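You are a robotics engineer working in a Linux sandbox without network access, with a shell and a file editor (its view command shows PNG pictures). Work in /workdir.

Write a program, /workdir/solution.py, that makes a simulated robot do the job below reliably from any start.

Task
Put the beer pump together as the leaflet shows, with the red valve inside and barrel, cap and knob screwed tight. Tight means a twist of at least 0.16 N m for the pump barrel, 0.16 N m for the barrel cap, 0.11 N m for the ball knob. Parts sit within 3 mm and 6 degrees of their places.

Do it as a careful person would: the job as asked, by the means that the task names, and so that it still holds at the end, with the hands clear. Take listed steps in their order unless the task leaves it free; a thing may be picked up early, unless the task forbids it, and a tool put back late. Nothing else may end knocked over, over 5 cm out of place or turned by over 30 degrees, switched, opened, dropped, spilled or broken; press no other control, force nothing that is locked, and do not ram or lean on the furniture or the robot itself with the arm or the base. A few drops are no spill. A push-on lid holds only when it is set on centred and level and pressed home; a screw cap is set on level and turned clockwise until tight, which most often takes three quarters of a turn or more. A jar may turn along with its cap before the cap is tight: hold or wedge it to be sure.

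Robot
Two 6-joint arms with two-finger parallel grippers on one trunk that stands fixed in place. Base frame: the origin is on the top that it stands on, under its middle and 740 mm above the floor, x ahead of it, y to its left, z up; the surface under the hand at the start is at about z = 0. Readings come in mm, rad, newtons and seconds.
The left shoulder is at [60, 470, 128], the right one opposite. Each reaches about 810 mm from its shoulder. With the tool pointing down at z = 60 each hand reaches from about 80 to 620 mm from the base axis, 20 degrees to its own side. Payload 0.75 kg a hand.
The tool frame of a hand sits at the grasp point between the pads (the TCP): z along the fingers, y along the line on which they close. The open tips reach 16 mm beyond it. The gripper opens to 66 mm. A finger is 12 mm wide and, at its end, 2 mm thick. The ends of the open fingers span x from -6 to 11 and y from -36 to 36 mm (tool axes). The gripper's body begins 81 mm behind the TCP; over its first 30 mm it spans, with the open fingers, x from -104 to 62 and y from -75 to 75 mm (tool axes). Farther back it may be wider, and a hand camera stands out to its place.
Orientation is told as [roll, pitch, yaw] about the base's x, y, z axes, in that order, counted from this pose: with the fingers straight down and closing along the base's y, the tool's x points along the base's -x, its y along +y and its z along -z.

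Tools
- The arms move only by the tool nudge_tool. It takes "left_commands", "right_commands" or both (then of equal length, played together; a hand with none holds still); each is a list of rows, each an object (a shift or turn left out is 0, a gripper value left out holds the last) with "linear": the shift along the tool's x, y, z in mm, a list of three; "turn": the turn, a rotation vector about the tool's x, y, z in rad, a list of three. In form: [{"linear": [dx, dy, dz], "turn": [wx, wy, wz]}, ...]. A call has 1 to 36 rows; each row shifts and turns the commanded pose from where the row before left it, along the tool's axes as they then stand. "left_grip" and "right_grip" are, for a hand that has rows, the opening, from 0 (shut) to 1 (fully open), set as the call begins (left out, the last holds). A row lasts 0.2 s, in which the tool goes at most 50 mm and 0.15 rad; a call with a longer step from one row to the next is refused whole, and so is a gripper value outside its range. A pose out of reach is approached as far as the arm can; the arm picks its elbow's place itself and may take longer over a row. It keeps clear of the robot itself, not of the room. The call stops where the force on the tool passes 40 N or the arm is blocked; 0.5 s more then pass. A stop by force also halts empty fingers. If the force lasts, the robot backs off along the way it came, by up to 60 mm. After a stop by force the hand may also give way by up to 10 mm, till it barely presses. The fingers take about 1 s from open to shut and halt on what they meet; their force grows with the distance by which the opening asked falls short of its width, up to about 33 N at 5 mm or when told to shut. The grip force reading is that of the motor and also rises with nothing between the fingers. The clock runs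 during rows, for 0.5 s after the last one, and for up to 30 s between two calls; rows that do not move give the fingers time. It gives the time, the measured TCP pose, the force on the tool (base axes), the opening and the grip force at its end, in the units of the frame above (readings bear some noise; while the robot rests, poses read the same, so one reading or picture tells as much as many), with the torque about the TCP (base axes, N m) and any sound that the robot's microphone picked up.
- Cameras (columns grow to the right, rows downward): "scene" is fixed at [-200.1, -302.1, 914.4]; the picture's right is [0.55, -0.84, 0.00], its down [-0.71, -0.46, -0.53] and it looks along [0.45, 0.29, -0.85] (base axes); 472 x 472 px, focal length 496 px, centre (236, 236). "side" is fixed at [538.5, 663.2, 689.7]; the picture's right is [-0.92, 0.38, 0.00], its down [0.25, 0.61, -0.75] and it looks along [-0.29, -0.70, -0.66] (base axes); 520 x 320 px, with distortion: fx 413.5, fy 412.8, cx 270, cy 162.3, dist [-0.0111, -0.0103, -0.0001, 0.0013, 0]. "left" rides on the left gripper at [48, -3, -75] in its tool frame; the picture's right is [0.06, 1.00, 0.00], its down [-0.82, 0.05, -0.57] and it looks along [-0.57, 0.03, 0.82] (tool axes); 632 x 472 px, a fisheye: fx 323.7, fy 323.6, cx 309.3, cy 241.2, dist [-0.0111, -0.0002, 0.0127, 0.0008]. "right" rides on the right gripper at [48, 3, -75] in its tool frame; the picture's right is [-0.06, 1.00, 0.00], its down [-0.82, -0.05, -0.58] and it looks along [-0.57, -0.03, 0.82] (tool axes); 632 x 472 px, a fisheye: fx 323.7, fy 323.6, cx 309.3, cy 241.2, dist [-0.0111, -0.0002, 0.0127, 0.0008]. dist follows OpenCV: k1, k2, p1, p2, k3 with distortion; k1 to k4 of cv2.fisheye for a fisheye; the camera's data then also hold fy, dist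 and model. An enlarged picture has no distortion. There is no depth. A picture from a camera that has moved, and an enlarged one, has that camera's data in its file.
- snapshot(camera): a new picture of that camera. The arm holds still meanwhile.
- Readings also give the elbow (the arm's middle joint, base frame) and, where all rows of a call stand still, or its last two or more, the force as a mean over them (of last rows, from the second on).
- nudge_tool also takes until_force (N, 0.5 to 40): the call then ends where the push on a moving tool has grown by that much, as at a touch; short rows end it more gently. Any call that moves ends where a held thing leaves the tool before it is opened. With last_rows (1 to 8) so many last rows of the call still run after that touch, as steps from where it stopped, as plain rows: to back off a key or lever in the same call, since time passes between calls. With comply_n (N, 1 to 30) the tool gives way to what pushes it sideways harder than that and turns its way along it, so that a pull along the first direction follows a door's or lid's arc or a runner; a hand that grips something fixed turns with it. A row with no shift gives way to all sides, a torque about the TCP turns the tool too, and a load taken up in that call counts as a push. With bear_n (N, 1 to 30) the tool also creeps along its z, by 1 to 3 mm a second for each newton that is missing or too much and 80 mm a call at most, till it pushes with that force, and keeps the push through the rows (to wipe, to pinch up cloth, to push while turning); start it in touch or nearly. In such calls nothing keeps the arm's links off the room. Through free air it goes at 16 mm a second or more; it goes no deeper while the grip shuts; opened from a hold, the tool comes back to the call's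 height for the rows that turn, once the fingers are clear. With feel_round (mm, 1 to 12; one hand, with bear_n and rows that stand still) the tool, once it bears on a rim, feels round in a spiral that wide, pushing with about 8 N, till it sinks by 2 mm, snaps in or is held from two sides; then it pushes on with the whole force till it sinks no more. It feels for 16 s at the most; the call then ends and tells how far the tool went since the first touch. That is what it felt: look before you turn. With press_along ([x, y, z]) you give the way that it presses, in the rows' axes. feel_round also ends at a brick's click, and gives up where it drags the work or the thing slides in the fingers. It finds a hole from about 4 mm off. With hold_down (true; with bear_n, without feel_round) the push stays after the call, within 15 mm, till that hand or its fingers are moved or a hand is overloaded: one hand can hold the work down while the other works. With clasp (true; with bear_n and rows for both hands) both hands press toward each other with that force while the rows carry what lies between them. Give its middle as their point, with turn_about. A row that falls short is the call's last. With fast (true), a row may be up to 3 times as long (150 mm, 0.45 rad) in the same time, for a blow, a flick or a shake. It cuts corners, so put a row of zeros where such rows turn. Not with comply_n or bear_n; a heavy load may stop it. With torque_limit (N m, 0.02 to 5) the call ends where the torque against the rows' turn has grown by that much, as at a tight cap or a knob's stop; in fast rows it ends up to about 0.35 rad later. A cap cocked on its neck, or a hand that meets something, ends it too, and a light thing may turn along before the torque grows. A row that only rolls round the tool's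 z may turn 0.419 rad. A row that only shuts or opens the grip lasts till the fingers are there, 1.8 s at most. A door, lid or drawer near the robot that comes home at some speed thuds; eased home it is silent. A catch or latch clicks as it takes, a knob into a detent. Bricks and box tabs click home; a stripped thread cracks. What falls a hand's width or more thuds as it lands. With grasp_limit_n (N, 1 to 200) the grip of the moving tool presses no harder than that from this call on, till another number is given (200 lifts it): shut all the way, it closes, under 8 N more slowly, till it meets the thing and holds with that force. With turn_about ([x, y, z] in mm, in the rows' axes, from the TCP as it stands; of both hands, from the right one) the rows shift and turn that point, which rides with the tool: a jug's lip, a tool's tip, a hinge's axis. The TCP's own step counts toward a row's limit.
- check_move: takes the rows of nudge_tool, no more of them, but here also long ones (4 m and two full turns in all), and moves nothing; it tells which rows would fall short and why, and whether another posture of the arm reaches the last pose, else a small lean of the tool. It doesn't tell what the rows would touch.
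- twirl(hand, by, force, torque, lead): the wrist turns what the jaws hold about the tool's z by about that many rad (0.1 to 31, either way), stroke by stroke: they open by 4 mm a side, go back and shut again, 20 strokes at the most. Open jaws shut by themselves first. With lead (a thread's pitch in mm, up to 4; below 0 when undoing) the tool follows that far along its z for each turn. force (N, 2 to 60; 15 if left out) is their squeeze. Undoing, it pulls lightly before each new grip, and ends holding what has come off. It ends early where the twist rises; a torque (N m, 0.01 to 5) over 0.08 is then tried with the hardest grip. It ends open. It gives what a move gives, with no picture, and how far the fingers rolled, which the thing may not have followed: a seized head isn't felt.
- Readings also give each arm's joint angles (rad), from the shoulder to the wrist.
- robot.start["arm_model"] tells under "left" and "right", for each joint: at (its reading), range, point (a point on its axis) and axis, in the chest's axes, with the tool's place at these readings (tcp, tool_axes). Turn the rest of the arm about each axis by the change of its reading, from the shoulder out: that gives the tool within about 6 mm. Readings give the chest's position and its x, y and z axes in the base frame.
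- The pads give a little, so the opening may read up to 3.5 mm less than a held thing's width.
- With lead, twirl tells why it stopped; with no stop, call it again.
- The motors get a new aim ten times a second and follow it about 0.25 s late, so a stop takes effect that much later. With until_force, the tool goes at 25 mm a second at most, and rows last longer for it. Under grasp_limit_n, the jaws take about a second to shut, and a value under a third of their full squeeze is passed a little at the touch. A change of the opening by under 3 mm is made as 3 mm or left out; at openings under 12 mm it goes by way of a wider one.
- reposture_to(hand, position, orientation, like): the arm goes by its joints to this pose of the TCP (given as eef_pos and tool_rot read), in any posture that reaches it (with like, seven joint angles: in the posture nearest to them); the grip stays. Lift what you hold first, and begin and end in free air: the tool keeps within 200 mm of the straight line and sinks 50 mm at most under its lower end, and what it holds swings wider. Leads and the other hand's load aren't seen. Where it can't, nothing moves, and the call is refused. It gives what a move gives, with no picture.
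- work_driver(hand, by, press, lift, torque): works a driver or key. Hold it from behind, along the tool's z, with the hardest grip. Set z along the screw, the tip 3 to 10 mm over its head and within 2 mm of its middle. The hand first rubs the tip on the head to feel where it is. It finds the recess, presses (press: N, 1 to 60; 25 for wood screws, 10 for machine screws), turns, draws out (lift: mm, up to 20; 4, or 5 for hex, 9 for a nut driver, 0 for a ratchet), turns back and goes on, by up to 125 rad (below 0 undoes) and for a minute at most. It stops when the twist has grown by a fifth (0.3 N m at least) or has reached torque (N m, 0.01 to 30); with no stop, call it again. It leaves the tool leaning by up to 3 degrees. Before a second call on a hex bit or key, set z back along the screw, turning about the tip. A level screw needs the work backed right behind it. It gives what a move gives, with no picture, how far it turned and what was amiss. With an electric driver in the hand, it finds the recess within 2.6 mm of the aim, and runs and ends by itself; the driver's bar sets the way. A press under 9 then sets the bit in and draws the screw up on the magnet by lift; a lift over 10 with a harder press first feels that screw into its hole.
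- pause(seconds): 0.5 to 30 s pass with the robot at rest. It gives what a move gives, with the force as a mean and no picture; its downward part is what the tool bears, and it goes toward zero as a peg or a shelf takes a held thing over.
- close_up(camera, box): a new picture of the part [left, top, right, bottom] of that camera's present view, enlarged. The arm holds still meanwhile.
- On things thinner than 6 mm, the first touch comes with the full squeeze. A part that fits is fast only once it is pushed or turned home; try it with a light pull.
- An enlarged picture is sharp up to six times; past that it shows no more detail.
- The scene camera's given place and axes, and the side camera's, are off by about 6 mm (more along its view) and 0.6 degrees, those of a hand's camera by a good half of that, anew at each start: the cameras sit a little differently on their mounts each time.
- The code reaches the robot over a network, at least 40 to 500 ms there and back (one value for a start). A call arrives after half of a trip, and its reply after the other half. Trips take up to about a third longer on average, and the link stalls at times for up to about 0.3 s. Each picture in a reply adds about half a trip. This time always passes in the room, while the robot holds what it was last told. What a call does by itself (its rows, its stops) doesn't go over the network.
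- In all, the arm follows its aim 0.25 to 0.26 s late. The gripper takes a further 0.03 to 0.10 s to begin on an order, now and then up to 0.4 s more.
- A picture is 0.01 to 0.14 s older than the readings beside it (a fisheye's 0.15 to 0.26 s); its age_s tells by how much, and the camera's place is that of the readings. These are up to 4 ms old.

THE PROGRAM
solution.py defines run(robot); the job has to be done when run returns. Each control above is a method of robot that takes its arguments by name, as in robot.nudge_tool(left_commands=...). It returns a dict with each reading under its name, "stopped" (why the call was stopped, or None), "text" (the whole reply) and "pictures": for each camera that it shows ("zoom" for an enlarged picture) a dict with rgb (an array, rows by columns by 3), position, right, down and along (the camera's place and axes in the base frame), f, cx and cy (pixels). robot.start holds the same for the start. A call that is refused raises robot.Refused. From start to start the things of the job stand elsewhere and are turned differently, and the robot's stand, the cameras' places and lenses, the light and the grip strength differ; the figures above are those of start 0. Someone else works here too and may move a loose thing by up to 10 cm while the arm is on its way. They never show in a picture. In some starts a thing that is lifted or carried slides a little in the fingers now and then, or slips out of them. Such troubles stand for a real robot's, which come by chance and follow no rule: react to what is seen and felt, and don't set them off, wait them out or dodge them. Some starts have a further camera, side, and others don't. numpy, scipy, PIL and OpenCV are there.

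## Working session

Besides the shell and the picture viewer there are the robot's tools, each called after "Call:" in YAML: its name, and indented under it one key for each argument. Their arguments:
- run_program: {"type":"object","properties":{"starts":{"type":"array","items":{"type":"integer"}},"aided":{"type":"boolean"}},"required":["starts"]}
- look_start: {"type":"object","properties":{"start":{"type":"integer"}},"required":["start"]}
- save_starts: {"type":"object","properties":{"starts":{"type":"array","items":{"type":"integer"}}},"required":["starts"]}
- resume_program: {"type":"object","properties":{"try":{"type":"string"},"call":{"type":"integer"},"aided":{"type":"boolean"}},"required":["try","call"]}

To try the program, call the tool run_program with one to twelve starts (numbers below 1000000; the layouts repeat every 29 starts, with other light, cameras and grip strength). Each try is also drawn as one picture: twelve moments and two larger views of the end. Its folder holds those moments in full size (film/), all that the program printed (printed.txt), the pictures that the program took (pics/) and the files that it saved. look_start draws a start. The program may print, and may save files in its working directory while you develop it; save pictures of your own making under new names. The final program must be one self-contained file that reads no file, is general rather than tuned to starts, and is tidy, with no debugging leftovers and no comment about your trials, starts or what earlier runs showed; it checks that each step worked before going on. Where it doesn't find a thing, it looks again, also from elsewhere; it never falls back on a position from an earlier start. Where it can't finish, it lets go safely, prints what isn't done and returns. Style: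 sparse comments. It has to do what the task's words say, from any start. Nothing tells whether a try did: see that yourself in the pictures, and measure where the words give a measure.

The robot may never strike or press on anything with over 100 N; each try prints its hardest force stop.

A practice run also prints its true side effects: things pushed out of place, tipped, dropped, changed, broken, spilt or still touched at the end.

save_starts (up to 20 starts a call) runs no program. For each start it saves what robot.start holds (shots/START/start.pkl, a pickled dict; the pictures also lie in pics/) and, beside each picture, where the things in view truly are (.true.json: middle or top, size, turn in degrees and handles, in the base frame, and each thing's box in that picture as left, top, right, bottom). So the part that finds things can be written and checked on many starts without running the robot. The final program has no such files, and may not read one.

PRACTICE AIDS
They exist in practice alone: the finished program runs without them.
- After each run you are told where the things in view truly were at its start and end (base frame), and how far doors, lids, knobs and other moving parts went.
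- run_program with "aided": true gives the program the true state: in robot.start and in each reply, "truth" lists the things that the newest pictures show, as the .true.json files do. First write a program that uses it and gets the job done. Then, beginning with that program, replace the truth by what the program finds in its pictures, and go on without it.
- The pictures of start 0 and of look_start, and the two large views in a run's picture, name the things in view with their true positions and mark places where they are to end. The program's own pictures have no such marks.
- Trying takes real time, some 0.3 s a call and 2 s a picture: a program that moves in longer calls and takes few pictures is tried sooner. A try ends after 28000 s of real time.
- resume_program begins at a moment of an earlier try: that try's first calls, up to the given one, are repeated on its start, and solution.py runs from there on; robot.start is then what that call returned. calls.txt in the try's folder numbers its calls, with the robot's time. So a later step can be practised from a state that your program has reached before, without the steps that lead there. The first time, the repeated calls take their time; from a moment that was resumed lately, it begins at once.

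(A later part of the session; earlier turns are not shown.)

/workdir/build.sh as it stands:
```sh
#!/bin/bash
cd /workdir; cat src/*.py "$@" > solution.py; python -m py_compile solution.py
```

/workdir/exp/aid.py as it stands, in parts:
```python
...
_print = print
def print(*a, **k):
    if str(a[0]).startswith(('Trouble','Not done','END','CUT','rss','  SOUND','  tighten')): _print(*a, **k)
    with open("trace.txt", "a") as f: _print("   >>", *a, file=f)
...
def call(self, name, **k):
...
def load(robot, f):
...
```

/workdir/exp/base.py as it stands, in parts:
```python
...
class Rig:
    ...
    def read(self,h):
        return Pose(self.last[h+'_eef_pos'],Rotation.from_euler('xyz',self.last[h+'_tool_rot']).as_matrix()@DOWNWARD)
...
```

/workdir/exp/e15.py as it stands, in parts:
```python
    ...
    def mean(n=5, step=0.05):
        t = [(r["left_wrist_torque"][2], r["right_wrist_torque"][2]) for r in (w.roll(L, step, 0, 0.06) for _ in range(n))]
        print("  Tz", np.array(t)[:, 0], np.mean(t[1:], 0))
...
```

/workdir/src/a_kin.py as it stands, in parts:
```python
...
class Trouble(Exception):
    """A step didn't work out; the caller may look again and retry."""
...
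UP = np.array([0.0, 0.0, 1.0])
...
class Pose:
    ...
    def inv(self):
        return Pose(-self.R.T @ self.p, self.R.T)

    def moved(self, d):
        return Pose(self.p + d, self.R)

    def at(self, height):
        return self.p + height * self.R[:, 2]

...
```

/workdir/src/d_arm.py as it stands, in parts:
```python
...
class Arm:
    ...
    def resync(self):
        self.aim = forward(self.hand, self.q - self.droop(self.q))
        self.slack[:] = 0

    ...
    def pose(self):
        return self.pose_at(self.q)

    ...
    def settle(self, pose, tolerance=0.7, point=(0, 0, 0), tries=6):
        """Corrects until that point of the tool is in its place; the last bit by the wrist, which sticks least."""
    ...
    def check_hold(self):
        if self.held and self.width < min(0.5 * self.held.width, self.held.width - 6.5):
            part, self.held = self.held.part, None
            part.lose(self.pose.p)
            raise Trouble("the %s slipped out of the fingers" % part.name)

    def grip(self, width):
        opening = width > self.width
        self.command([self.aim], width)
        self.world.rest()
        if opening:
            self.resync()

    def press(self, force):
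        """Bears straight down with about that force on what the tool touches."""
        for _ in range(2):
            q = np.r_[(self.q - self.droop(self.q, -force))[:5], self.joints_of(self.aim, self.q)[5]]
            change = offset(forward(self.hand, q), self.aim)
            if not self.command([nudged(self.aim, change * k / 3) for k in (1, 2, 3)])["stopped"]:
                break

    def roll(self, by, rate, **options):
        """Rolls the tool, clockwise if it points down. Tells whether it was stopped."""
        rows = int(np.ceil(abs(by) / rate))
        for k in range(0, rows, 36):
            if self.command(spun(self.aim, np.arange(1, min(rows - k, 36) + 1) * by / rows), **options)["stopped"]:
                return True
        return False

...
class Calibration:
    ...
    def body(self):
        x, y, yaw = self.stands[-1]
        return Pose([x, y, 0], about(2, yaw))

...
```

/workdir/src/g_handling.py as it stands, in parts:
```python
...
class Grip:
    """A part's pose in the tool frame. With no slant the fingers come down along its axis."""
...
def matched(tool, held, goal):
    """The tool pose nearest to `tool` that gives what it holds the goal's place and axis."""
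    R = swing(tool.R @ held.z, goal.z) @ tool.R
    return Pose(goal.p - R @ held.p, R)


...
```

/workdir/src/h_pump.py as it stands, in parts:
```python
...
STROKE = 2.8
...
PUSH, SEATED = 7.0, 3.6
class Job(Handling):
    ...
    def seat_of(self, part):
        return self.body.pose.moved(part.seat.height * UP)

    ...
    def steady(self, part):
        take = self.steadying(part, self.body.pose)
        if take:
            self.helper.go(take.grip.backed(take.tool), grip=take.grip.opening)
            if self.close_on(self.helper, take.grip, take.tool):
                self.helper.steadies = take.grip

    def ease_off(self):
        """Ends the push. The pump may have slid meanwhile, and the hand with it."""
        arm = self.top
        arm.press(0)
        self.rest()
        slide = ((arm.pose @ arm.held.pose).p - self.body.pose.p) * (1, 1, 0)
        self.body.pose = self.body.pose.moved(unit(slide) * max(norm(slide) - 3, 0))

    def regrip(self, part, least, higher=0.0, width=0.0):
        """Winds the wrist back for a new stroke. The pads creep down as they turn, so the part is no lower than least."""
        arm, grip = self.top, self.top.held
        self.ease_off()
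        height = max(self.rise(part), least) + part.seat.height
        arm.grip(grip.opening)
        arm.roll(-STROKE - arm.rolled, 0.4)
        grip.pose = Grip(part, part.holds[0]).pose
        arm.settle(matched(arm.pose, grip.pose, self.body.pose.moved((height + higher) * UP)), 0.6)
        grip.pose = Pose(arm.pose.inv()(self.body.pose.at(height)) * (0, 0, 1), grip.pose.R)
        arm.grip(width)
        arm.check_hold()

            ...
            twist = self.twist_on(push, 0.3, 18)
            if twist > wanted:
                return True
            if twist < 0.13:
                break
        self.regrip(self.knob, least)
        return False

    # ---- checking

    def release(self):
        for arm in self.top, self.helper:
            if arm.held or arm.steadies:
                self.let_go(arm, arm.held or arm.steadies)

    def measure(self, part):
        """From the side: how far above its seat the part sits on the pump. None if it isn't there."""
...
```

```bash
cd /workdir && cat > exp/e23.py <<'E'
def yaws(w):
    r = w.call("snapshot", camera="scene"); T = r.get("truth") or []
    T = T["things"] if isinstance(T, dict) else T
    d = {t["name"].split()[-1]: t["yaw"] for t in T if t["name"] in ("ball knob", "pump plunger", "beer pump body")}
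    k = [t["centre"] for t in T if t["name"] == "ball knob"]
    return "rel %.0f pl %.0f" % ((d["knob"] - d["plunger"]) % 360, d["plunger"]), d.get("body"), k[0]
def series(w, tag, n, step=0.025):
    a = w.top; t = []; F = []
    for k in range(n):
        a.roll(step, abs(step)); t.append(a.twist); F.append(w.last[a.hand + "_ft_force"][2])
    _print(tag, "%.3f" % np.mean(t[2:]), "Fz %.0f" % np.mean(F), "z %.1f w %.1f" % (a.pose.p[2], a.width), *yaws(w))
def gauge(w, push, Ls):
    a = w.top; out = []
    for L in Ls:
        w.call("pause", seconds=6); q = a.rolled
        s = a.roll(0.3, 0.05, torque_limit=L); out.append((L, s, round(a.rolled - q, 2)))
        if not s: break
        a.press(push); a.roll(0.02, 0.02)
    _print("  gauge", push, out, yaws(w)[0])
def run(robot):
    w = load(robot, "/workdir/runs/%s/ck_knob_on.pkl" % TRY); a, h = w.top, w.helper
    a.resync(); _print(yaws(w))
    a.held.pose = Pose(a.pose.inv()(w.body.pose.at(259)) * (0, 0, 1), a.held.pose.R)
    w.regrip(w.knob, -0.5); a.press(7); a.roll(3, 0.08); series(w, "7", 8, 0.05)
    gauge(w, 7, (0.07, 0.085, 0.1, 0.115, 0.13))
    w.regrip(w.knob, -0.5, 29, 26); a.press(12); a.press(30); series(w, "open 30", 12, 0.05)
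    a.grip(0); a.press(30); series(w, "shut 30", 12, 0.05)
    a.press(34); series(w, "shut 34", 12, 0.05)
    gauge(w, 30, (0.11, 0.13, 0.15, 0.17, 0.19))
    a.press(0); a.grip(57); a.roll(0.05, 0.025); series(w, "air", 16)
TRY = "039_start27"
E
./build.sh exp/aid.py exp/e23.py
```

```text
(no output)
```

Call:
resume_program:
  try: "039_start27"
  call: 618
  aided: true

```text
start 27: the program ran to its end; ended at 1435 s after 117 calls; force stops 0; side effects: kp plunger is still touched; picture: runs/044_start27/film.png
truly, at the start (base frame, mm): check valve middle [338.0, 327.0, 12.0], turned -80.0 degrees; pump plunger middle [128.0, -34.0, 88.0], turned 172.0 degrees; pump barrel middle [310.0, -179.0, 21.0], turned 91.0 degrees; barrel cap middle [280.0, -311.0, 12.0], turned 70.0 degrees; ball knob middle [235.0, -134.0, 17.0], turned -7.0 degrees; beer pump body middle [243.0, 0.0, 42.0], turned -90.0 degrees; leaflet middle [530.0, 50.0, 133.0], turned -87.0 degrees; drying block middle [265.0, 245.0, 9.0], turned -90.0 degrees; folded tea towel middle [610.0, -490.0, 8.0], turned -78.0 degrees
truly, at the end (base frame, mm): pump plunger middle [125.0, 205.0, 182.0], turned 119.0 degrees; pump barrel middle [125.0, 205.0, 137.0], turned 120.0 degrees; barrel cap middle [125.0, 205.0, 202.0], turned -41.0 degrees; ball knob middle [125.0, 205.0, 282.0], turned -147.0 degrees; beer pump body middle [109.0, 200.0, 42.0], turned -72.0 degrees; drying block middle [265.0, 245.0, 9.0], turned -90.0 degrees
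('rel 111 pl 82', -69.0, [126.0, 206.0, 282.0])
7 0.155 Fz 9 z 286.1 w 31.7 rel 105 pl -106 -71.0 [126.0, 208.0, 282.0]
  gauge 7 [(0.07, False, np.float64(0.29))] rel 106 pl -124
open 30 0.172 Fz 27 z 310.3 w 29.8 rel 97 pl -148 -72.0 [126.0, 205.0, 281.0]
shut 30 0.171 Fz 33 z 310.2 w 29.7 rel 94 pl -179 -72.0 [125.0, 205.0, 281.0]
shut 34 0.205 Fz 35 z 309.7 w 30.0 rel 95 pl 147 -72.0 [125.0, 205.0, 281.0]
  gauge 30 [(0.11, True, np.float64(0.07)), (0.13, True, np.float64(0.06)), (0.15, False, np.float64(0.3))] rel 95 pl 119
air 0.056 Fz 0 z 311.7 w 56.7 rel 94 pl 119 -72.0 [125.0, 205.0, 282.0]
```

```bash
cd /workdir && sed -i 's/039_start27/039_start24/' exp/e23.py && ./build.sh exp/aid.py exp/e23.py
```

```text
(no output)
```

Call:
resume_program:
  try: "039_start24"
  call: 563
  aided: true

```text
start 24: the program ran to its end; ended at 1482 s after 121 calls; force stops 0; side effects: kp plunger is still touched; picture: runs/045_start24/film.png
truly, at the start (base frame, mm): check valve middle [127.0, 170.0, 12.0], turned -126.0 degrees; pump plunger middle [146.0, 65.0, 88.0], turned 40.0 degrees; pump barrel middle [353.0, -225.0, 21.0], turned -47.0 degrees; barrel cap middle [203.0, -44.0, 12.0], turned 0.0 degrees; ball knob middle [60.0, -144.0, 17.0], turned 172.0 degrees; beer pump body middle [243.0, 100.0, 42.0], turned -90.0 degrees; leaflet middle [525.0, 151.0, 133.0], turned -108.0 degrees; drying block middle [265.0, 345.0, 9.0], turned -90.0 degrees; folded tea towel middle [610.0, -390.0, 8.0], turned -78.0 degrees
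truly, at the end (base frame, mm): pump plunger middle [249.0, 138.0, 182.0], turned 80.0 degrees; pump barrel middle [249.0, 139.0, 137.0], turned 43.0 degrees; barrel cap middle [249.0, 139.0, 202.0], turned 72.0 degrees; ball knob middle [248.0, 138.0, 282.0], turned 171.0 degrees; beer pump body middle [232.0, 137.0, 42.0], turned -82.0 degrees; drying block middle [265.0, 345.0, 9.0], turned -90.0 degrees; leaflet middle [525.0, 151.0, 133.0], turned -108.0 degrees
('rel 111 pl 29', -75.0, [253.0, 142.0, 282.0])
7 0.136 Fz 8 z 288.0 w 32.1 rel 102 pl -155 -79.0 [249.0, 143.0, 282.0]
  gauge 7 [(0.07, True, np.float64(0.23)), (0.085, False, np.float64(0.29))] rel 102 pl 175
open 30 0.183 Fz 22 z 310.9 w 28.6 rel 97 pl 148 -80.0 [249.0, 140.0, 281.0]
shut 30 0.185 Fz 27 z 310.9 w 28.4 rel 91 pl 120 -81.0 [249.0, 139.0, 281.0]
shut 34 0.207 Fz 33 z 311.1 w 28.4 rel 91 pl 86 -82.0 [248.0, 138.0, 281.0]
  gauge 30 [(0.11, True, np.float64(0.03)), (0.13, False, np.float64(0.3))] rel 91 pl 80
air 0.054 Fz 1 z 314.9 w 57.4 rel 91 pl 80 -82.0 [248.0, 138.0, 282.0]
```

```bash
cd /workdir && cat > /tmp/p6.py <<'E'
s = open('src/h_pump.py').read()
a, b = s.index('    def regrip(self'), s.index('    # ---- checking')
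s = s[:a] + '''    def regrip(self, part, rise, higher=0.0, width=0.0):
        """Winds the wrist back for a new stroke on the part, which is that far above its seat."""
        arm, grip = self.top, self.top.held
        self.ease_off()
        arm.grip(grip.opening)
        arm.roll(-STROKE - arm.rolled, 0.4)
        grip.pose, now = Grip(part, part.holds[0]).pose, self.seat_of(part).moved(rise * UP)
        arm.settle(matched(arm.pose, grip.pose, now.moved(higher * UP)), 0.6)
        grip.pose = Pose(arm.pose.inv()(now.p) * (0, 0, 1), grip.pose.R)
        arm.grip(width)
        arm.check_hold()

    def screw(self, part):
        """Turns the part stroke by stroke till the twist says that it is tight."""
        arm, seat = self.top, part.seat
        if not self.helper.steadies:
            self.steady(part)
        lead, rise, turned = seat.pitch / (2 * np.pi), self.rise(part), 0.0
        due, first = seat.start / lead, min(rise, seat.start)
        for _ in range(int(due / 4) + 9):
            if arm.rolled > STROKE - 0.5 or arm.held.tilt > 0.05:
                self.regrip(part, rise)
            arm.press(PUSH * (1.3 if turned > due + 6 else 1))
            before = arm.rolled
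            stopped = arm.roll(STROKE - before, 0.16 if turned < 0.6 * due else 0.08, torque_limit=seat.twist)
            turned += arm.rolled - before
            # The pads creep down as they turn, so the part is no lower than its pitch says.
            rise = max(self.rise(part), first - turned * lead - 0.5, -0.5)
            print("  stroke %.1f rise %.1f twist %.2f" % (turned, self.rise(part), arm.twist), stopped, (arm.pose.p - self.body.pose.p)[:2])  #dbg
            if stopped and rise > 2.5 and turned < 0.6 * due:
                self.free_up(part)
            elif (stopped or turned > due + 3) and (self.tighten_knob if part is self.knob else self.tighten)(part, rise):
                return self.ease_off()
        raise Trouble("the %s doesn't get tight" % part.name)

    def twist_on(self, push, step, count, enough):
        """Twists on in small steps and tells what the part has stood, to which the wrist's friction adds 0.05 N m."""
        arm, twists = self.top, []
        arm.press(push)
        while len(twists) < count and max(twists, default=0) < enough:
            arm.roll(step, step)
            twists.append(arm.twist)
        print("  tighten", push, np.round(twists, 2), "Fz", arm.world.last[arm.hand + "_ft_force"][2], "grip", arm.world.last[arm.hand + "_gripper_force"], "w", arm.width)  #dbg
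        half = np.ones(count // 2)
        return twists[-1] if twists[-1] >= enough else np.convolve(twists, half, "valid").max() / len(half)

    def free_up(self, part):
        """A part that binds too early sits askew on its thread, and is turned back a little."""
        if self.twist_on(PUSH, 0.025, 6, 0.3) > part.seat.twist:
            self.top.roll(-min(self.top.rolled + STROKE, 1.5), 0.1)

    def tighten(self, part, rise):
        if self.top.rolled > STROKE - 0.6:
            self.regrip(part, rise)
        return self.twist_on(PUSH, 0.025, 10, 0.38) > 0.27

    def tighten_knob(self, part, rise):
        """The thin rod slips in the helper's fingers, so the fingertips bear on the ball till the piston holds too."""
        arm = self.top
        self.regrip(part, rise, 29, 26)
        arm.press(12)
        arm.press(30)
        arm.grip(0)
        for push, wanted in (33, 0.185), (35, 0.16):
            twist = self.twist_on(push, 0.05, 16, 0.32)
            if arm.width < 20 or twist < 0.135:
                break
            if twist > wanted:
                return True
        self.regrip(part, rise)
        return False

''' + s[b:]
open('src/h_pump.py','w').write(s)
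E
python /tmp/p6.py; ./build.sh exp/aid.py; grep -B14 -A8 "^158 " runs/039_start22/trace.txt | cut -c1-260; echo; grep -B22 -A3 "Trouble" runs/039_start23/trace.txt | cut -c1-200
```

```text
   >> == ck barrel call 147 pics 41 cpu 155
   >> shift pump barrel right slant -1.08 75 [290.   0.   0.] 1.0
148 nudge right=17 right_grip=0.909 t=386.5 | r p [ 149.  -297.6   73.6] z [27.2 10.9] F [-0.2  1.   1.9] tw 0.02 q6 1.33 w 60.0
   >> go right [-0.55  0.87  0.03] 0.008
149 pause seconds=0.7 t=387.8 | r p [ 149.  -298.1   72.8] z [27.2 10.9] F [-0.   0.2  2. ] tw 0.04 q6 1.33 w 60.0
150 close camera=right box=[204, 0, 399, 286] t=None pic 42
   >> inspect pump barrel 0.54 1.00 [1.24 1.4  1.05]
151 nudge right=2 t=389.4 | r p [ 161.6 -293.1   52.7] z [27.1 11.1] F [-1.  -0.4  1.2] tw 0.00 q6 1.36 w 60.0
152 nudge right=4 t=391.0 | r p [ 177.3 -287.5   25.1] z [27.1 11.5] F [-0.7  0.9  0.9] tw -0.01 q6 1.52 w 60.0
153 pause seconds=0.7 t=392.3 | r p [ 177.4 -288.    24.7] z [27.  11.4] F [-1.   0.9  0.6] tw -0.02 q6 1.52 w 60.0
154 nudge right=1 t=393.1 | r p [ 178.1 -286.    24.5] z [27.1 11.8] F [-12.2 -16.8  24.3] tw 0.20 q6 1.52 w 58.8
155 pause seconds=0.7 t=394.4 | r p [ 178.3 -285.7   24.4] z [27.1 11.7] F [-11.3 -16.3  22.9] tw 0.18 q6 1.52 w 58.8
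156 nudge right=1 t=395.2 | r p [ 178.6 -285.1   24.2] z [27.2 12. ] F [-14.2 -19.7  29.3] tw 0.24 q6 1.53 w 58.5
157 pause seconds=0.7 t=396.5 | r p [ 178.7 -284.9   24.1] z [27.2 12. ] F [-13.4 -19.5  27.9] tw 0.24 q6 1.53 w 58.5
158 nudge right=1 t=397.6 | r p [ 179.1 -284.6   24.4] z [27.3 12.1] F [ 0.  -0.8  3.4] tw 0.01 q6 1.54 w 59.5 STOP stopped in row 1 (right hand): the force on the tool passed its limit at 43 N (the readings are from after the stop); the commanded pose is now 
159 pause seconds=0.7 t=398.9 | r p [ 179.1 -284.6   24.4] z [27.4 12. ] F [-0.4 -0.3  2.5] tw 0.01 q6 1.55 w 59.8
160 nudge right=1 t=399.7 | r p [ 179.  -284.9   24.4] z [27.4 11.8] F [0.8 1.4 1. ] tw -0.04 q6 1.54 w 60.0
161 pause seconds=0.7 t=401.1 | r p [ 179.  -285.    24.4] z [27.3 11.9] F [1.5 0.8 1.2] tw -0.08 q6 1.54 w 60.0
162 nudge right=1 t=401.9 | r p [ 178.9 -285.    24.5] z [27.4 11.8] F [ 1.8  2.6 -0.2] tw -0.05 q6 1.54 w 60.0
163 pause seconds=0.7 t=403.2 | r p [ 178.9 -285.1   24.5] z [27.4 11.8] F [1.4 1.5 0.7] tw -0.08 q6 1.54 w 60.0
164 nudge right=1 right_grip=0.0 t=404.4 | r p [ 177.5 -286.7   23.1] z [27.1 11.2] F [ 0.8 -0.4  0.7] tw 0.00 q6 1.53 w 35.8
165 pause seconds=0.7 t=405.7 | r p [ 177.5 -286.7   23.1] z [27.1 11.2] F [ 0.7 -1.   1.4] tw 0.07 q6 1.53 w 35.8
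   >> close right pump barrel width 35.8 [ 1.45 -0.07 -1.97]

   >> go right [ 0.75 -2.98  1.01] 0.009
318 nudge left=8 left_grip=0.455 t=650.8 | l p [123.5 182.  207.6] z [-0. -0.] F [0.4 0.4 1.3] tw 0.03 q6 -0.05 w 29.9
   >> go left [ 1.63 -2.    0.58] 0.002
319 pause seconds=0.7 t=652.1 | l p [123.5 182.  207. ] z [-0.  0.] F [-0.  -0.4  2. ] tw 0.04 q6 -0.05 w 29.9
320 close camera=left box=[248, 66, 346, 214] t=None pic 46
   >> inspect pump plunger 0.86 1.00 [ 1.58 -3.45 -0.13]
321 nudge left=3 t=653.7 | l p [124.5 179.7 177. ] z [ 0.1 -0.1] F [-0.2 -1.3  1.8] tw -0.02 q6 -0.05 w 29.9
322 nudge left=5 t=655.3 | l p [123.6 181.1 136.8] z [-0.1  0.2] F [-1.  -0.9  2.6] tw 0.03 q6 -0.04 w 29.9
323 pause seconds=0.7 t=656.6 | l p [123.6 181.3 136.5] z [-0.1  0.2] F [-0.5 -0.4  1.8] tw 0.03 q6 -0.04 w 29.9
324 nudge left=1 t=657.4 | l p [125.1 180.6 133.4] z [0.2 0.2] F [ 0.1 -1.3  2.1] tw -0.03 q6 -0.05 w 29.9
325 pause seconds=0.7 t=658.9 | l p [125.1 180.8 133.1] z [0.2 0.2] F [ 0.4 -0.3  1.8] tw 0.01 q6 -0.05 w 29.9
326 nudge left=1 t=659.7 | l p [123.8 180.4 132.3] z [-0.1  0. ] F [-0.2 -0.9  0.8] tw 0.04 q6 -0.05 w 29.9
327 pause seconds=0.7 t=661.1 | l p [123.7 180.5 132. ] z [-0.2  0.1] F [-0.1 -0.5  1.9] tw 0.01 q6 -0.05 w 29.9
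328 nudge left=1 left_grip=0.0 t=662.3 | l p [123.8 180.6 131.9] z [-0.2  0.1] F [-0.3 -0.8  3.2] tw 0.04 q6 -0.05 w 6.8
329 pause seconds=0.7 t=663.6 | l p [123.8 180.6 131.9] z [-0.2  0.1] F [-0.5 -0.8  5. ] tw 0.02 q6 -0.05 w 6.8
   >> close left pump plunger width 6.8 [ 0.18 -0.05  1.08]
330 nudge left=5 t=665.2 | l p [124.  182.2 169.7] z [-0.3  0.5] F [ 0.   0.2 -3.9] tw -0.00 q6 -0.05 w 6.8
331 nudge left=7 t=667.3 | l p [169.5 148.8 351. ] z [0.  0.1] F [-1.8  4.8 -4.3] tw 0.01 q6 -0.18 w 6.8
   >> go left [ 1.43  1.45 -0.93] 0.004
332 pause seconds=0.7 t=668.6 | l p [169.6 148.6 351.5] z [0.  0.1] F [-1.7  4.3 -5. ] tw 0.05 q6 -0.18 w 6.8
333 close camera=left box=[201, 78, 387, 404] t=None pic 47
   >> held pump plunger ['0.35', '0.35', '0.41', '0.47', '0.57', '0.87', '0.86', '0.06', '0.14', '0.16', '0.14'] [ 0.54  0.11 26.  ] [ 0.01 -0.    0.  ]
   >> Trouble: the left arm can't reach over the pump.
334 nudge left=8 t=672.6 | l p [ 51.3 237.1 199.6] z [-0.2  0.5] F [ 1.1 -4.3  1.5] tw -0.06 q6 0.03 w 6.8
   >> go left [ 1.12 -0.46  1.74] 0.007
335 pause seconds=0.7 t=673.8 | l p [ 51.  237.7 198.9] z [-0.2  0.5] F [ 0.3 -3.3  0.8] tw -0.08 q6 0.03 w 6.8
```

```bash
cd /workdir && grep -B42 -A1 "Trouble" runs/039_start17/trace.txt | cut -c1-200; echo; grep -B50 -A1 "doesn't go on" runs/039_start28/trace.txt | cut -c1-200
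```

```text
437 nudge left=1 t=965.4 | l p [230.6 120.  223.2] z [ 0.1 -4.1] F [ 0.6 -1.5  0.5] tw -0.03 q6 2.77 w 47.2
438 pause seconds=0.7 t=966.9 | l p [230.6 119.9 223.3] z [ 0.1 -4.2] F [ 1.2 -1.3 -0.3] tw 0.04 q6 2.77 w 47.2
439 nudge left=4 t=968.5 | l p [231.4 117.9 219.5] z [ 0.3 -5.1] F [ 0.6 -2.1  6.9] tw 0.07 q6 2.77 w 47.2
440 pause seconds=0.7 t=970.0 | l p [231.5 117.9 219.4] z [ 0.3 -5.1] F [ 0.5 -2.6  6.4] tw 0.01 q6 2.77 w 47.2
   >>   lower 6 12.2 [ 0.6  -2.66]
441 nudge left=12 t=973.3 | l p [233.2 118.8 306.6] z [ 0.3 -5.1] F [-2.3  4.2 -3.4] tw 0.06 q6 2.78 w 47.2
442 pause seconds=0.7 t=974.8 | l p [233.3 118.7 306.9] z [ 0.3 -5.2] F [-2.6  3.9 -3.6] tw -0.00 q6 2.78 w 47.2
443 close camera=left box=[198, 91, 411, 305] t=None pic 57
   >> held barrel cap ['0.85', '0.86', '0.83', '0.82', '0.24', '0.27', '0.19', '0.79', '0.84', '0.64', '0.69'] [-0.27 -0.04 -0.16] [ 0.05 -0.    0.  ]
   >> line up 0.87 0.60 [-0.29 -0.14  0.11]
444 nudge left=3 t=978.9 | l p [228.6 120.3 293.9] z [ 0.7 -6.8] F [ 2.9 -4.1  2.9] tw -0.08 q6 2.79 w 47.2
445 pause seconds=0.7 t=980.4 | l p [228.4 120.5 293.6] z [ 0.7 -6.8] F [ 2.8 -4.1  2.5] tw 0.00 q6 2.79 w 47.2
446 nudge left=1 t=981.4 | l p [228.4 122.7 293.4] z [ 0.8 -6.2] F [ 2.  -3.2  1.1] tw -0.02 q6 2.79 w 47.2
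447 pause seconds=0.7 t=982.9 | l p [228.4 122.9 293.5] z [ 0.8 -6.2] F [ 2.  -3.2  1.3] tw -0.04 q6 2.79 w 47.2
448 nudge left=1 t=984.0 | l p [227.6 122.4 293.4] z [ 0.5 -6.4] F [ 1.3 -1.2 -0.7] tw -0.02 q6 2.79 w 47.2
449 pause seconds=0.7 t=985.5 | l p [227.5 122.3 293.6] z [ 0.5 -6.4] F [ 0.8 -0.7 -0.8] tw -0.07 q6 2.79 w 47.2
450 nudge left=1 t=986.5 | l p [228.3 121.1 293.9] z [ 0.9 -6.7] F [ 2.8 -3.5  2. ] tw 0.03 q6 2.79 w 47.2
451 pause seconds=0.7 t=988.0 | l p [228.3 121.3 293.9] z [ 0.9 -6.7] F [ 2.2 -4.1  2.3] tw 0.01 q6 2.79 w 47.2
452 nudge left=1 t=989.0 | l p [228.1 123.2 293.6] z [ 0.8 -6.1] F [ 0.2 -0.8 -0.5] tw -0.05 q6 2.79 w 47.2
453 pause seconds=0.7 t=990.5 | l p [228.1 123.3 293.7] z [ 0.8 -6.1] F [ 1.  -1.3 -0. ] tw -0.06 q6 2.79 w 47.2
454 nudge left=1 t=991.5 | l p [228.6 121.6 294. ] z [ 1.  -6.7] F [ 2.4 -4.3  2.8] tw -0.00 q6 2.79 w 47.2
455 pause seconds=0.7 t=993.0 | l p [228.5 121.7 293.9] z [ 1.  -6.7] F [ 2.3 -4.2  2.4] tw 0.02 q6 2.79 w 47.2
456 nudge left=5 t=994.9 | l p [228.1 121.9 281. ] z [ 0.9 -6.7] F [ 2.3 -3.4  1.8] tw -0.01 q6 2.79 w 47.2
457 pause seconds=0.7 t=996.3 | l p [228.  122.  280.9] z [ 0.9 -6.7] F [ 2.7 -4.3  2.1] tw -0.03 q6 2.79 w 47.2
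   >>   lower 73 73.9 [-0.06 -0.05]
458 nudge until_force=14.0 left=16 t=1000.4 | l p [227.2 121.  223. ] z [ 0.7 -6.8] F [ 2.2 -4.2  1.4] tw -0.01 q6 2.78 w 47.2
459 pause seconds=0.7 t=1001.9 | l p [227.1 121.1 222.9] z [ 0.7 -6.8] F [ 2.  -3.9  1.4] tw 0.03 q6 2.78 w 47.2
   >>   lower 15 15.9 [-1.04 -1.06]
460 nudge left=1 t=1002.9 | l p [226.9 123.6 222.1] z [ 0.7 -6.2] F [ 0.4 -1.7  0. ] tw -0.02 q6 2.78 w 47.2
461 pause seconds=0.7 t=1004.4 | l p [226.9 123.8 222.2] z [ 0.7 -6.1] F [ 0.8 -1.3 -0.6] tw 0.01 q6 2.78 w 47.2
462 nudge left=1 t=1005.4 | l p [228.8 122.1 222.8] z [ 1.2 -6.6] F [ 2.4 -1.9  0.6] tw -0.02 q6 2.78 w 47.2
463 pause seconds=0.7 t=1007.0 | l p [228.8 122.1 222.8] z [ 1.2 -6.8] F [ 1.2 -2.2 -0. ] tw 0.01 q6 2.77 w 47.2
464 nudge left=1 t=1008.0 | l p [227.1 122.4 222.7] z [ 0.8 -6.7] F [ 1.7 -0.9  0.1] tw -0.06 q6 2.78 w 47.2
465 pause seconds=0.7 t=1009.5 | l p [226.9 122.5 222.8] z [ 0.8 -6.6] F [ 0.8 -1.4 -0.5] tw 0.03 q6 2.78 w 47.2
466 nudge left=4 t=1011.1 | l p [228.4 120.  219.6] z [ 1.2 -7.7] F [ 0.1  1.7 10.2] tw -0.02 q6 2.77 w 47.2
467 pause seconds=0.7 t=1012.6 | l p [228.4 120.  219.6] z [ 1.2 -7.7] F [-1.2  0.4 10.6] tw -0.04 q6 2.77 w 47.2
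   >>   lower 6 12.7 [ 0.42 -2.44]
468 nudge left=12 t=1015.8 | l p [230.2 122.  303.7] z [ 1.4 -7.8] F [-1.3  4.4 -3.2] tw -0.04 q6 2.78 w 47.2
469 pause seconds=0.7 t=1017.3 | l p [230.3 121.8 304.2] z [ 1.5 -7.9] F [-1.9  4.  -3.1] tw -0.09 q6 2.78 w 47.2
470 close camera=left box=[198, 98, 411, 306] t=None pic 58
   >> held barrel cap ['0.82', '0.81', '0.81', '0.79', '0.24', '0.22', '0.14', '0.81', '0.80', '0.46', '0.42'] [-0.28 -0.01 -0.19] [0.04 0.   0.  ]
   >> line up 0.90 0.56 [ 0.   -0.11  0.05]
   >> Trouble: the barrel cap has turned in the fingers.
471 nudge left=13 t=1023.5 | l p [351.2  92.2  57. ] z [-4.4 -7.8] F [-0.8  1.3  0.7] tw 0.05 q6 1.79 w 47.2

547 pause seconds=0.7 t=1106.6 | r p [ 219.6 -163.9  273.9] z [4.2 4.3] F [-0.6 -0.6  0.4] tw -0.01 q6 -2.65 w 45.9
   >>   lower 15 70.2 [-0.81 -1.74]
548 nudge right=5 t=1108.3 | r p [ 219.3 -164.4  300.2] z [4.  3.8] F [-1.8 -3.1 -2.6] tw -0.06 q6 -2.66 w 45.9
549 pause seconds=0.7 t=1109.6 | r p [ 219.3 -164.3  300.4] z [4.  3.8] F [-1.9 -3.4 -2.7] tw -0.09 q6 -2.66 w 45.9
550 close camera=right box=[204, 98, 405, 316] t=None pic 69
   >> held barrel cap ['0.78', '0.52', '0.79', '0.79', '0.20', '0.23', '0.21', '0.83', '0.55', '0.73', '0.42'] [ 0.15 -0.02 -0.21] [-0.05  0.01 -0.  ]
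   >> line up 0.73 0.69 [-0.04 -0.13  0.28]
551 nudge right=4 t=1113.2 | r p [ 217.9 -159.6  288.9] z [ 0.6 -0.7] F [-1.4 -2.4 -2.8] tw -0.05 q6 -2.66 w 45.9
552 pause seconds=0.7 t=1114.6 | r p [ 218.  -159.4  288.9] z [ 0.6 -0.7] F [-2.4 -3.1 -2.5] tw -0.04 q6 -2.66 w 45.9
553 nudge right=1 t=1115.4 | r p [ 218.7 -159.9  288.5] z [ 0.8 -0.9] F [-1.4 -3.5 -2.1] tw -0.03 q6 -2.66 w 45.9
554 pause seconds=0.7 t=1116.7 | r p [ 218.9 -159.9  288.6] z [ 0.8 -0.9] F [-2.  -2.6 -2.4] tw -0.01 q6 -2.66 w 45.9
555 nudge right=4 t=1118.2 | r p [ 219.6 -158.7  277. ] z [ 0.8 -0.8] F [1.7 4.4 2.6] tw 0.02 q6 -2.66 w 45.9
556 pause seconds=0.7 t=1119.5 | r p [ 219.6 -158.8  277. ] z [ 0.8 -0.8] F [1.6 4.  2. ] tw 0.05 q6 -2.66 w 45.9
   >>   lower 73 73.3 [0.92 0.94]
557 nudge until_force=14.0 right=16 t=1123.4 | r p [ 219.4 -159.5  218.8] z [ 0.9 -0.7] F [2.2 3.6 1.4] tw 0.04 q6 -2.66 w 45.9
558 pause seconds=0.7 t=1124.8 | r p [ 219.3 -159.6  218.7] z [ 0.9 -0.7] F [2.2 3.2 1.1] tw 0.02 q6 -2.66 w 45.9
   >>   lower 15 15.0 [0.56 0.2 ]
559 nudge right=1 t=1125.6 | r p [ 219.  -160.   218.7] z [ 0.8 -0.8] F [1.9 2.1 0.9] tw 0.01 q6 -2.66 w 45.9
560 pause seconds=0.7 t=1127.0 | r p [ 218.8 -160.1  218.9] z [ 0.7 -0.9] F [2.  2.1 0.3] tw 0.05 q6 -2.66 w 45.9
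561 nudge right=4 t=1128.4 | r p [ 220.1 -159.   213. ] z [ 1.  -0.8] F [ 1.4 -1.6  8.6] tw 0.08 q6 -2.65 w 45.9
562 pause seconds=0.7 t=1129.8 | r p [ 220.1 -159.   213. ] z [ 1.  -0.8] F [ 1.4 -1.3  9.5] tw 0.05 q6 -2.65 w 45.8
   >>   lower 6 9.3 [1.46 0.75]
563 nudge right=3 t=1131.0 | r p [ 220.2 -159.5  212.8] z [ 1.4 -0.3] F [2.6 1.3 8.9] tw 0.06 q6 -2.65 w 45.8
564 pause seconds=0.7 t=1132.3 | r p [ 220.2 -159.5  212.8] z [ 1.5 -0.2] F [2.4 0.7 8. ] tw 0.09 q6 -2.65 w 45.8
   >>   lower 2 9.2 [1.67 0.38]
565 nudge right=13 t=1135.6 | r p [ 220.3 -158.7  300.6] z [ 1.2 -0.6] F [-2.  -2.7 -3. ] tw -0.04 q6 -2.66 w 45.8
566 pause seconds=0.7 t=1137.0 | r p [ 220.2 -158.6  300.7] z [ 1.2 -0.6] F [-1.2 -3.2 -3.1] tw -0.06 q6 -2.66 w 45.8
567 close camera=right box=[204, 86, 406, 315] t=None pic 70
   >> held barrel cap ['0.82', '0.85', '0.81', '0.24', '0.20', '0.19', '0.22', '0.87', '0.58', '0.64', '0.45'] [-0.05 -0.08 -0.36] [0. 0. 0.]
   >> line up 0.80 0.70 [-0.72 -3.48  0.33]
568 nudge right=3 t=1140.4 | r p [ 217.9 -165.   289.3] z [ 1.  -0.8] F [1.6 4.1 2.1] tw -0.08 q6 -2.66 w 45.8
569 pause seconds=0.7 t=1141.7 | r p [ 217.9 -165.2  289.2] z [ 1.  -0.8] F [1.5 4.1 2.2] tw -0.06 q6 -2.66 w 45.8
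570 nudge right=1 t=1142.6 | r p [ 218.9 -167.2  289.1] z [ 1.1 -1.2] F [1.1 2.9 1.5] tw -0.04 q6 -2.66 w 45.8
571 pause seconds=0.7 t=1143.9 | r p [ 218.9 -167.4  289.2] z [ 1.1 -1.2] F [1.4 3.  1.1] tw 0.01 q6 -2.66 w 45.8
572 nudge right=1 t=1144.8 | r p [ 218.  -166.3  289.3] z [ 1.  -0.8] F [0.  3.3 0.4] tw 0.03 q6 -2.66 w 45.8
573 pause seconds=0.7 t=1146.1 | r p [ 218.  -166.4  289.3] z [ 0.9 -0.8] F [1.1 2.8 1.2] tw 0.06 q6 -2.66 w 45.8
574 nudge right=5 t=1147.8 | r p [ 218.1 -166.   275.5] z [ 0.9 -0.8] F [2.1 3.9 1.8] tw 0.08 q6 -2.66 w 45.8
575 pause seconds=0.7 t=1149.1 | r p [ 218.1 -166.1  275.5] z [ 0.9 -0.8] F [1.9 3.9 1.7] tw 0.05 q6 -2.66 w 45.8
   >>   lower 73 72.2 [-0.08  0.03]
576 nudge until_force=14.0 right=16 t=1153.2 | r p [ 218.  -165.1  218.8] z [ 0.9 -0.5] F [ 0.6 -0.4  3.7] tw 0.03 q6 -2.66 w 45.8
577 pause seconds=0.7 t=1154.5 | r p [ 218.1 -165.1  218.7] z [ 0.9 -0.5] F [-0.2  0.3  4.6] tw 0.05 q6 -2.66 w 45.8
   >>   lower 15 15.4 [-0.15  1.15]
578 nudge right=1 t=1155.4 | r p [ 218.  -165.5  218. ] z [ 0.8 -0.6] F [-1.6 -0.5  2.6] tw 0.07 q6 -2.66 w 45.6
579 pause seconds=0.7 t=1156.8 | r p [ 218.  -165.6  218.1] z [ 0.8 -0.6] F [-0.9 -0.5  1.7] tw 0.02 q6 -2.66 w 45.6
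580 nudge right=1 t=1157.6 | r p [ 218.  -165.7  218.1] z [ 0.7 -0.7] F [-1.  -0.3  3.4] tw 0.01 q6 -2.66 w 45.6
581 pause seconds=0.7 t=1159.0 | r p [ 218.1 -165.7  218. ] z [ 0.7 -0.7] F [-0.6 -0.1  3.6] tw 0.03 q6 -2.66 w 45.6
582 nudge right=4 t=1160.4 | r p [ 219.3 -165.2  215. ] z [ 1.1 -0. ] F [ 0.   2.4 12.7] tw 0.03 q6 -2.66 w 45.6
583 pause seconds=0.7 t=1161.7 | r p [ 219.5 -165.1  214.9] z [ 1.1 -0. ] F [-0.2  1.6 12.8] tw 0.02 q6 -2.66 w 45.6
   >>   lower 6 11.6 [1.28 1.21]
584 nudge right=12 t=1164.8 | r p [ 220.2 -165.4  300.1] z [ 0.9 -0.4] F [-1.4 -2.8 -2.6] tw -0.06 q6 -2.66 w 45.6
   >> Trouble: the barrel cap doesn't go on.
585 nudge right=15 t=1169.9 | r p [ 289.7 -302.5   58.3] z [-0.2 -1.2] F [0.6 0.3 1.7] tw 0.05 q6 -1.97 w 45.4
```

```bash
cd /workdir && for d in runs/032_* runs/033_* runs/039_*; do echo "== $d"; awk '/== ck cap call/{f=1} /== ck cap_on/{f=0} f' $d/trace.txt | grep -E "held barrel cap|lower|Trouble|close .* cap" | sed -E "s/\['.*'\]//; s/ +>> +//; s/held barrel cap/H/; s/lower/L/" | tr '\n' ';' | sed -E 's/ +/ /g' | cut -c1-900; echo; done
```

```text
== runs/032_start1
close right barrel cap width 46.4 [0.43 1.35 0.69];H [ 0.19 0.27 -1.29] [ 0. -0. 0.];close left barrel cap width 46.2 [ 0.06 0.03 -0.71];H [-0.73 -0.14 -1.79] [ 0.01 -0. 0. ];Trouble: the pump isn't where it stood.;H [-0.07 0.05 0.13] [ 0. -0. 0.];close left barrel cap width 46.2 [-0.18 0.32 0.8 ];H [-0.49 -0.19 -0.65] [ 0.01 -0. 0. ];Trouble: the pump isn't where it stood.;H [-0.06 0.04 0.14] [0. 0. 0.];close left barrel cap width 46.2 [0.39 0.04 0.91];H [-0.58 -0.28 -0.76] [0.01 0. 0. ];Trouble: the pump isn't where it stood.;H [-0.01 0.02 0.1 ] [0. 0. 0.];close left barrel cap width 46.2 [-1.72 -0.39 -1.49];H [-1.65 -0.19 0.04] [0.02 0. 0. ];L 73 72.6 [ 0.62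 -0.89];L 15 16.2 [ 0.18 -0.39];L 2 7.0 [-0.7 -0.58];

== runs/032_start10
close right barrel cap width 46.2 [-0.55 -0.33 -0.69];H [-0.29 -0.18 -1.22] [0.01 0. 0. ];L 73 72.5 [1.22 0.1 ];L 15 15.7 [ 0.42 -0.02];L 2 7.6 [-0.76 0.05];

== runs/032_start11
close left barrel cap width 46.4 [-0.02 -0.9 0.48];H [-2.61 0.04 -0.62] [0.05 0. 0. ];L 73 72.5 [ 2.75 -0.32];L 15 14.4 [-0.36 -0.06];L 2 6.4 [-0.91 -0.34];

== runs/032_start12
close right barrel cap width 45.4 [0.57 0.86 1.62];H [ 0.47 0.43 -1.05] [0.01 0. 0. ];close left barrel cap width 46.8 [-0. -0.49 -0.54];H [ 0.34 0.27 -0.67] [0.02 0. 0. ];L 73 71.9 [1.53 0.09];L 15 14.1 [ 1.56 -1.09];L 2 10.4 [ 1.24 -0.55];H [-0.66 -0.13 -1.01] [ 0.15 -0. 0.01];L 73 72.2 [11.76 0.1 ];L 15 15.9 [2.25 0.17];L 2 7.3 [2.34 0.07];close left barrel cap width 46.8 [-0.67 0.46 -0.18];

== runs/032_start18
close right barrel cap width 46.4 [-0.18 -0.65 -0.96];H [ 0.2 0.26 -2.62] [ 0. -0. 0.];close left barrel cap width 46.4 [0.14 0.97 0.16];H [ 0.41 -0.08 -1.77] [0.02 0. 0. ];Trouble: the pump isn't where it stood.;H [-0.13 0.14 0.35] [ 0. -0. 0.];close left barrel cap width 45.6 [-1.12 0.46 -0.88];H [-0.84 -0.01 -0.43] [0.01 0. 0. ];L 73 73.6 [ 1.76 -0.26];L 15 14.8 [0.11 0.36];L 2 8.4 [1.49 0.16];

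== runs/032_start2
close right barrel cap width 47.0 [0.28 0.15 0.65];H [-0.33 0.19 -2.48] [ 0.01 -0. 0. ];close left barrel cap width 45.5 [ 0.82 -0.79 1.1 ];H [ 1.2 -0.08 -1.45] [-0. 0. 0.];Trouble: the pump isn't where it stood.;H [0.03 0.2 0.08] [ 0.01 -0. 0. ];close left barrel cap width 45.5 [0.31 0.04 0.46];H [-1.06 -0.1 -0.99] [0.01 0. 0. ];L 73 73.0 [-0.48 0.31];L 15 13.6 [ 0.37 -0.93];L 2 10.9 [ 1.17 -0.49];H [ 0.19 0.24 -1.92] [0.02 0. 0. ];L 73 74.8 [1.53 0.11];L 15 14.4 [2.1 0.25];L 2 10.7 [1.77 0.25];H [-1.77 0.29 0.31] [-0.03 -0. -0. ];L 73 73.9 [-0.84 -0.21];L 15 65.6 [-1.5 0.59];H [ 0.87 0.19 -0.85] [ 0.01 -0. 0. ];L 73 73.6 [ 1.55 -0.35];L 15 65.6 [-0.1 0.17];H [ 0.32 0.2 -0.47] [-0.02 -0. -0. ];L 73 74.6 [-0.15 -0.15];L 15 68.5 [-1.31 0.21];Trouble: the barrel cap doesn't go on.;Trouble: there is no room to set the barrel cap down.;Trouble: there is no room to set the barrel cap down.;

== runs/032_start3
close right barrel cap width 46.8 [0.14 2.35 1.03];H [ 1.26 0.2 -1.49] [0. 0. 0.];close left barrel cap width 46.8 [-0.33 0.24 0.2 ];H [-0.44 0.18 -1.57] [0.01 0. 0. ];L 73 72.2 [0.35 0.34];L 15 13.7 [-0.92 0.66];L 2 7.5 [-1.76 -0.18];

== runs/032_start4
close right barrel cap width 46.7 [0.09 0.37 1.13];H [ 0.66 -0.24 -0.92] [ 0. -0. 0.];close left barrel cap width 46.7 [-0.15 1.18 1.24];H [-0.93 0.13 -1.44] [0. 0. 0.];L 73 72.3 [0.48 0.23];L 15 16.4 [-0.66 0.48];L 2 7.7 [-0.2 0.25];

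== runs/032_start5

== runs/032_start6

== runs/032_start7
close right barrel cap width 46.7 [-0.45 -0.17 -0.44];H [ 0.63 -0.23 -2.7 ] [-0. 0. -0.];L 73 72.6 [-1.22 0.26];L 15 14.8 [-1.71 -0.07];L 2 7.7 [-0.89 -0.51];

== runs/032_start8
close right barrel cap width 46.8 [0.14 2.53 0.31];H [ 0.28 -0.25 -1.66] [0.01 0. 0. ];close left barrel cap width 45.5 [ 0.5 0.72 -0.24];H [ 0.56 -0.41 -1.82] [ 0.01 -0. 0. ];L 73 73.8 [ 1.09 -0.06];L 15 17.2 [0.5 0.02];L 2 8.9 [ 1.26 -0.93];

== runs/033_start13
close right barrel cap width 46.2 [-0.12 -1.72 0. ];H [ 0.53 0.31 -0.87] [ 0. -0. 0.];close left barrel cap width 46.0 [-0.5 0.07 0.29];H [-1.04 0.26 0.11] [0.01 0. 0. ];L 73 73.1 [-0.8 -0.97];L 15 16.4 [ 0.29 -0.9 ];L 6 6.3 [1.3 0.23];L 2 6.3 [ 1.22 -0.1 ];

== runs/033_start14
close right barrel cap width 46.9 [-0.08 0.01 0.79];H [ 0.25 0.13 -0.94] [0. 0. 0.];close left barrel cap width 45.6 [-1.85 0.51 1.25];H [-0.23 -0.24 -0.93] [ 0. 0. -0.];L 73 72.9 [-0.5 -1. ];L 15 15.7 [-0.61 -0.17];L 6 10.6 [-0.25 -1.37];H [ 0.1 -0.08 -0.69] [0.05 0. 0. ];L 73 73.1 [-0.33 -0.26];L 15 15.8 [ 0.88 -0.29];L 6 6.9 [0.5 0.17];L 2 6.7 [ 0.47 -0.23];

== runs/039_start15
close right barrel cap width 45.2 [ 0.15 -0.02 2.1 ];H [-0.52 0.06 -0.16] [-0.01 -0. -0. ];close left barrel cap width 46.8 [-0.07 -1.19 -0.15];H [ 0.17 0.28 -0.2 ] [0.01 0. 0. ];L 73 73.0 [-0.21 0.17];L 15 15.3 [-0.46 -0.83];L 6 6.9 [-0.02 0.33];L 2 6.9 [ 0.22 -0.17];

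== runs/039_start17
close right barrel cap width 47.2 [0.61 1.91 0.07];H [ 0.93 0.09 -0.19] [0. 0. 0.];close left barrel cap width 47.2 [-0.07 0.91 0.74];H [ 0.57 -0.05 0.54] [0.01 0. 0. ];L 73 73.3 [ 0.66 -0.28];L 15 15.7 [ 0.12 -0.54];L 6 11.9 [ 0.62 -2.31];H [-0.21 0.09 -0.37] [ 0.06 -0. 0. ];L 73 72.7 [0.48 0.54];L 15 15.5 [-0.13 -0.22];L 6 11.9 [ 0.14 -0.1 ];H [-0.03 -0.01 -0.11] [ 0.01 -0. 0. ];L 73 74.1 [ 0.52 -0.3 ];L 15 15.6 [ 0.71 -0.77];L 6 12.2 [ 0.6 -2.66];H [-0.27 -0.04 -0.16] [ 0.05 -0. 0. ];L 73 73.9 [-0.06 -0.05];L 15 15.9 [-1.04 -1.06];L 6 12.7 [ 0.42 -2.44];H [-0.28 -0.01 -0.19] [0.04 0. 0. ];Trouble: the barrel cap has turned in the fingers.;H [-0.06 0.01 0.22] [0. 0. 0.];close left barrel cap width 47.2 [ 0.82 -0.55 1.61];H [ 0.41 -0.07 0.7 ] [0.01 0. 0. ];L 73 73.1 [0.07 0.95];L 15 16.1 [0.43 0.38];L 6 7.7 [0.76 1.22];L 2 6.0 [1.45 0.93];

== runs/039_start19
close right barrel cap width 46.3 [ 1.41 -0.33 1.48];H [ 0.46 -0.37 -0.97] [-0.01 -0. -0. ];close left barrel cap width 45.8 [ 0.37 -0.44 0.69];H [-0.05 -0.12 0.21] [0.01 0. 0. ];L 73 73.2 [ 0.1 -0.49];L 15 15.6 [-0.09 -0.43];L 6 9.1 [-0.23 0.24];L 2 6.5 [-0.01 -0.08];

== runs/039_start21
close right barrel cap width 47.0 [1.63 0.35 2.18];H [ 1.56 -0.26 0.01] [-0.01 -0. -0. ];close left barrel cap width 45.5 [ 0.68 -1.49 1.07];H [ 0.24 -0.21 -0.24] [ 0.01 -0. 0. ];L 73 72.9 [-0.21 0.76];L 15 14.9 [0.82 1.14];L 6 6.6 [ 0.93 -0.14];L 2 6.4 [ 0.33 -0.21];

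== runs/039_start22
close right barrel cap width 46.8 [0.89 0.69 2.5 ];H [-0.78 -0.04 -0.55] [ 0. -0. 0.];close left barrel cap width 45.5 [-0.05 -0.76 0.99];H [-0.71 0.3 -0.27] [0.01 0. 0. ];L 73 71.6 [ 1.49 -0.3 ];L 15 14.1 [ 1.02 -0.06];L 6 6.3 [ 0.06 -0.55];L 2 6.2 [-0.06 -0.57];

== runs/039_start23
close right barrel cap width 46.8 [0.62 1.25 0.25];H [-0.48 0.14 -0.8 ] [ 0.01 -0. 0. ];close left barrel cap width 45.4 [-1.99 0.78 1.07];H [-0.62 -0.02 -0.16] [ 0.01 0. -0. ];L 73 73.5 [-0.1 -0.69];L 15 14.9 [-0.35 -1.13];L 6 11.3 [ 0.09 -1.36];H [-0.09 -0.01 1.87] [-0.03 0. 0. ];L 73 71.7 [-0.4 -2.07];L 15 14.8 [ 1.71 -0.75];L 6 7.5 [ 0.2 -0.1];L 2 6.0 [ 0.63 -0.5 ];

== runs/039_start24
close left barrel cap width 46.0 [0.46 1.03 0.84];H [-0.15 0.05 -0.34] [0. 0. 0.];L 73 72.2 [-0.77 0.94];L 15 14.9 [-1.02 0.86];L 6 6.4 [-0.77 0.23];L 2 6.1 [-0.13 -0.18];

== runs/039_start25
close left barrel cap width 45.8 [-0.58 -0.84 -1.18];H [ 0.04 -0.14 0.55] [-0. 0. 0.];L 73 73.5 [-0.42 0.65];L 15 14.9 [-0.7 0.52];L 6 6.4 [-0.1 0.57];L 2 6.2 [ 0.34 -0.27];

== runs/039_start26
close right barrel cap width 46.0 [-0.06 1.16 -0.33];H [ 0.67 0.24 -0.82] [0. 0. 0.];close left barrel cap width 45.8 [ 0.66 -0.7 0.45];H [-0.52 0.22 -0.55] [ 0. -0. 0.];L 73 72.1 [0.33 1.77];L 15 15.2 [-1.1 1.76];L 6 6.2 [-0.21 0.26];L 2 6.1 [-0.27 -0.01];

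== runs/039_start27
close right barrel cap width 46.2 [-0.41 0.26 0.71];H [-1.54 -0.25 -0.67] [0. 0. 0.];close left barrel cap width 46.9 [ 0.55 -1.64 1.58];H [-0.31 0.26 -0.19] [0. 0. 0.];L 73 71.6 [-0.14 -0.75];L 15 13.7 [-0.09 -0.09];L 6 7.1 [ 0.11 -0.16];L 2 6.8 [ 0.25 -0.78];

== runs/039_start28
close right barrel cap width 46.4 [0.71 0.14 1.5 ];H [ 1.19 -0.1 -2.32] [0.01 0. 0. ];L 73 74.5 [0.29 0.94];L 15 14.8 [0.13 1.21];L 6 9.1 [1.57 1.3 ];L 2 9.1 [1.51 0.84];H [-0.12 0.02 -0.42] [0.02 0. 0. ];L 73 73.8 [-0.6 -0.97];L 15 14.9 [-0.48 0.6 ];L 6 9.5 [1.49 0.98];L 2 9.6 [1.66 0.57];H [-0.35 -0.02 0.1 ] [0.03 0. 0. ];L 73 75.1 [-0.58 -1.64];L 15 70.2 [-0.81 -1.74];H [ 0.15 -0.02 -0.21] [-0.05 0.01 -0. ];L 73 73.3 [0.92 0.94];L 15 15.0 [0.56 0.2 ];L 6 9.3 [1.46 0.75];L 2 9.2 [1.67 0.38];H [-0.05 -0.08 -0.36] [0. 0. 0.];L 73 72.2 [-0.08 0.03];L 15 15.4 [-0.15 1.15];L 6 11.6 [1.28 1.21];Trouble: the barrel cap doesn't go on.;H [-0.15 0.15 0.95] [-0.12 -0.01 0.01];close right barrel cap width 45.4 [ 0.6 -0.79 1.3 ];H [-0.74 0.03 0.35] [-0.19 -0. 0.02];Trouble: the barrel cap has turned in the fingers.;H [-0.08 0.06 0.02] [ 0. -0. -0.];close right barrel cap width 46.9 [-0.73 -0.86 0.8
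```

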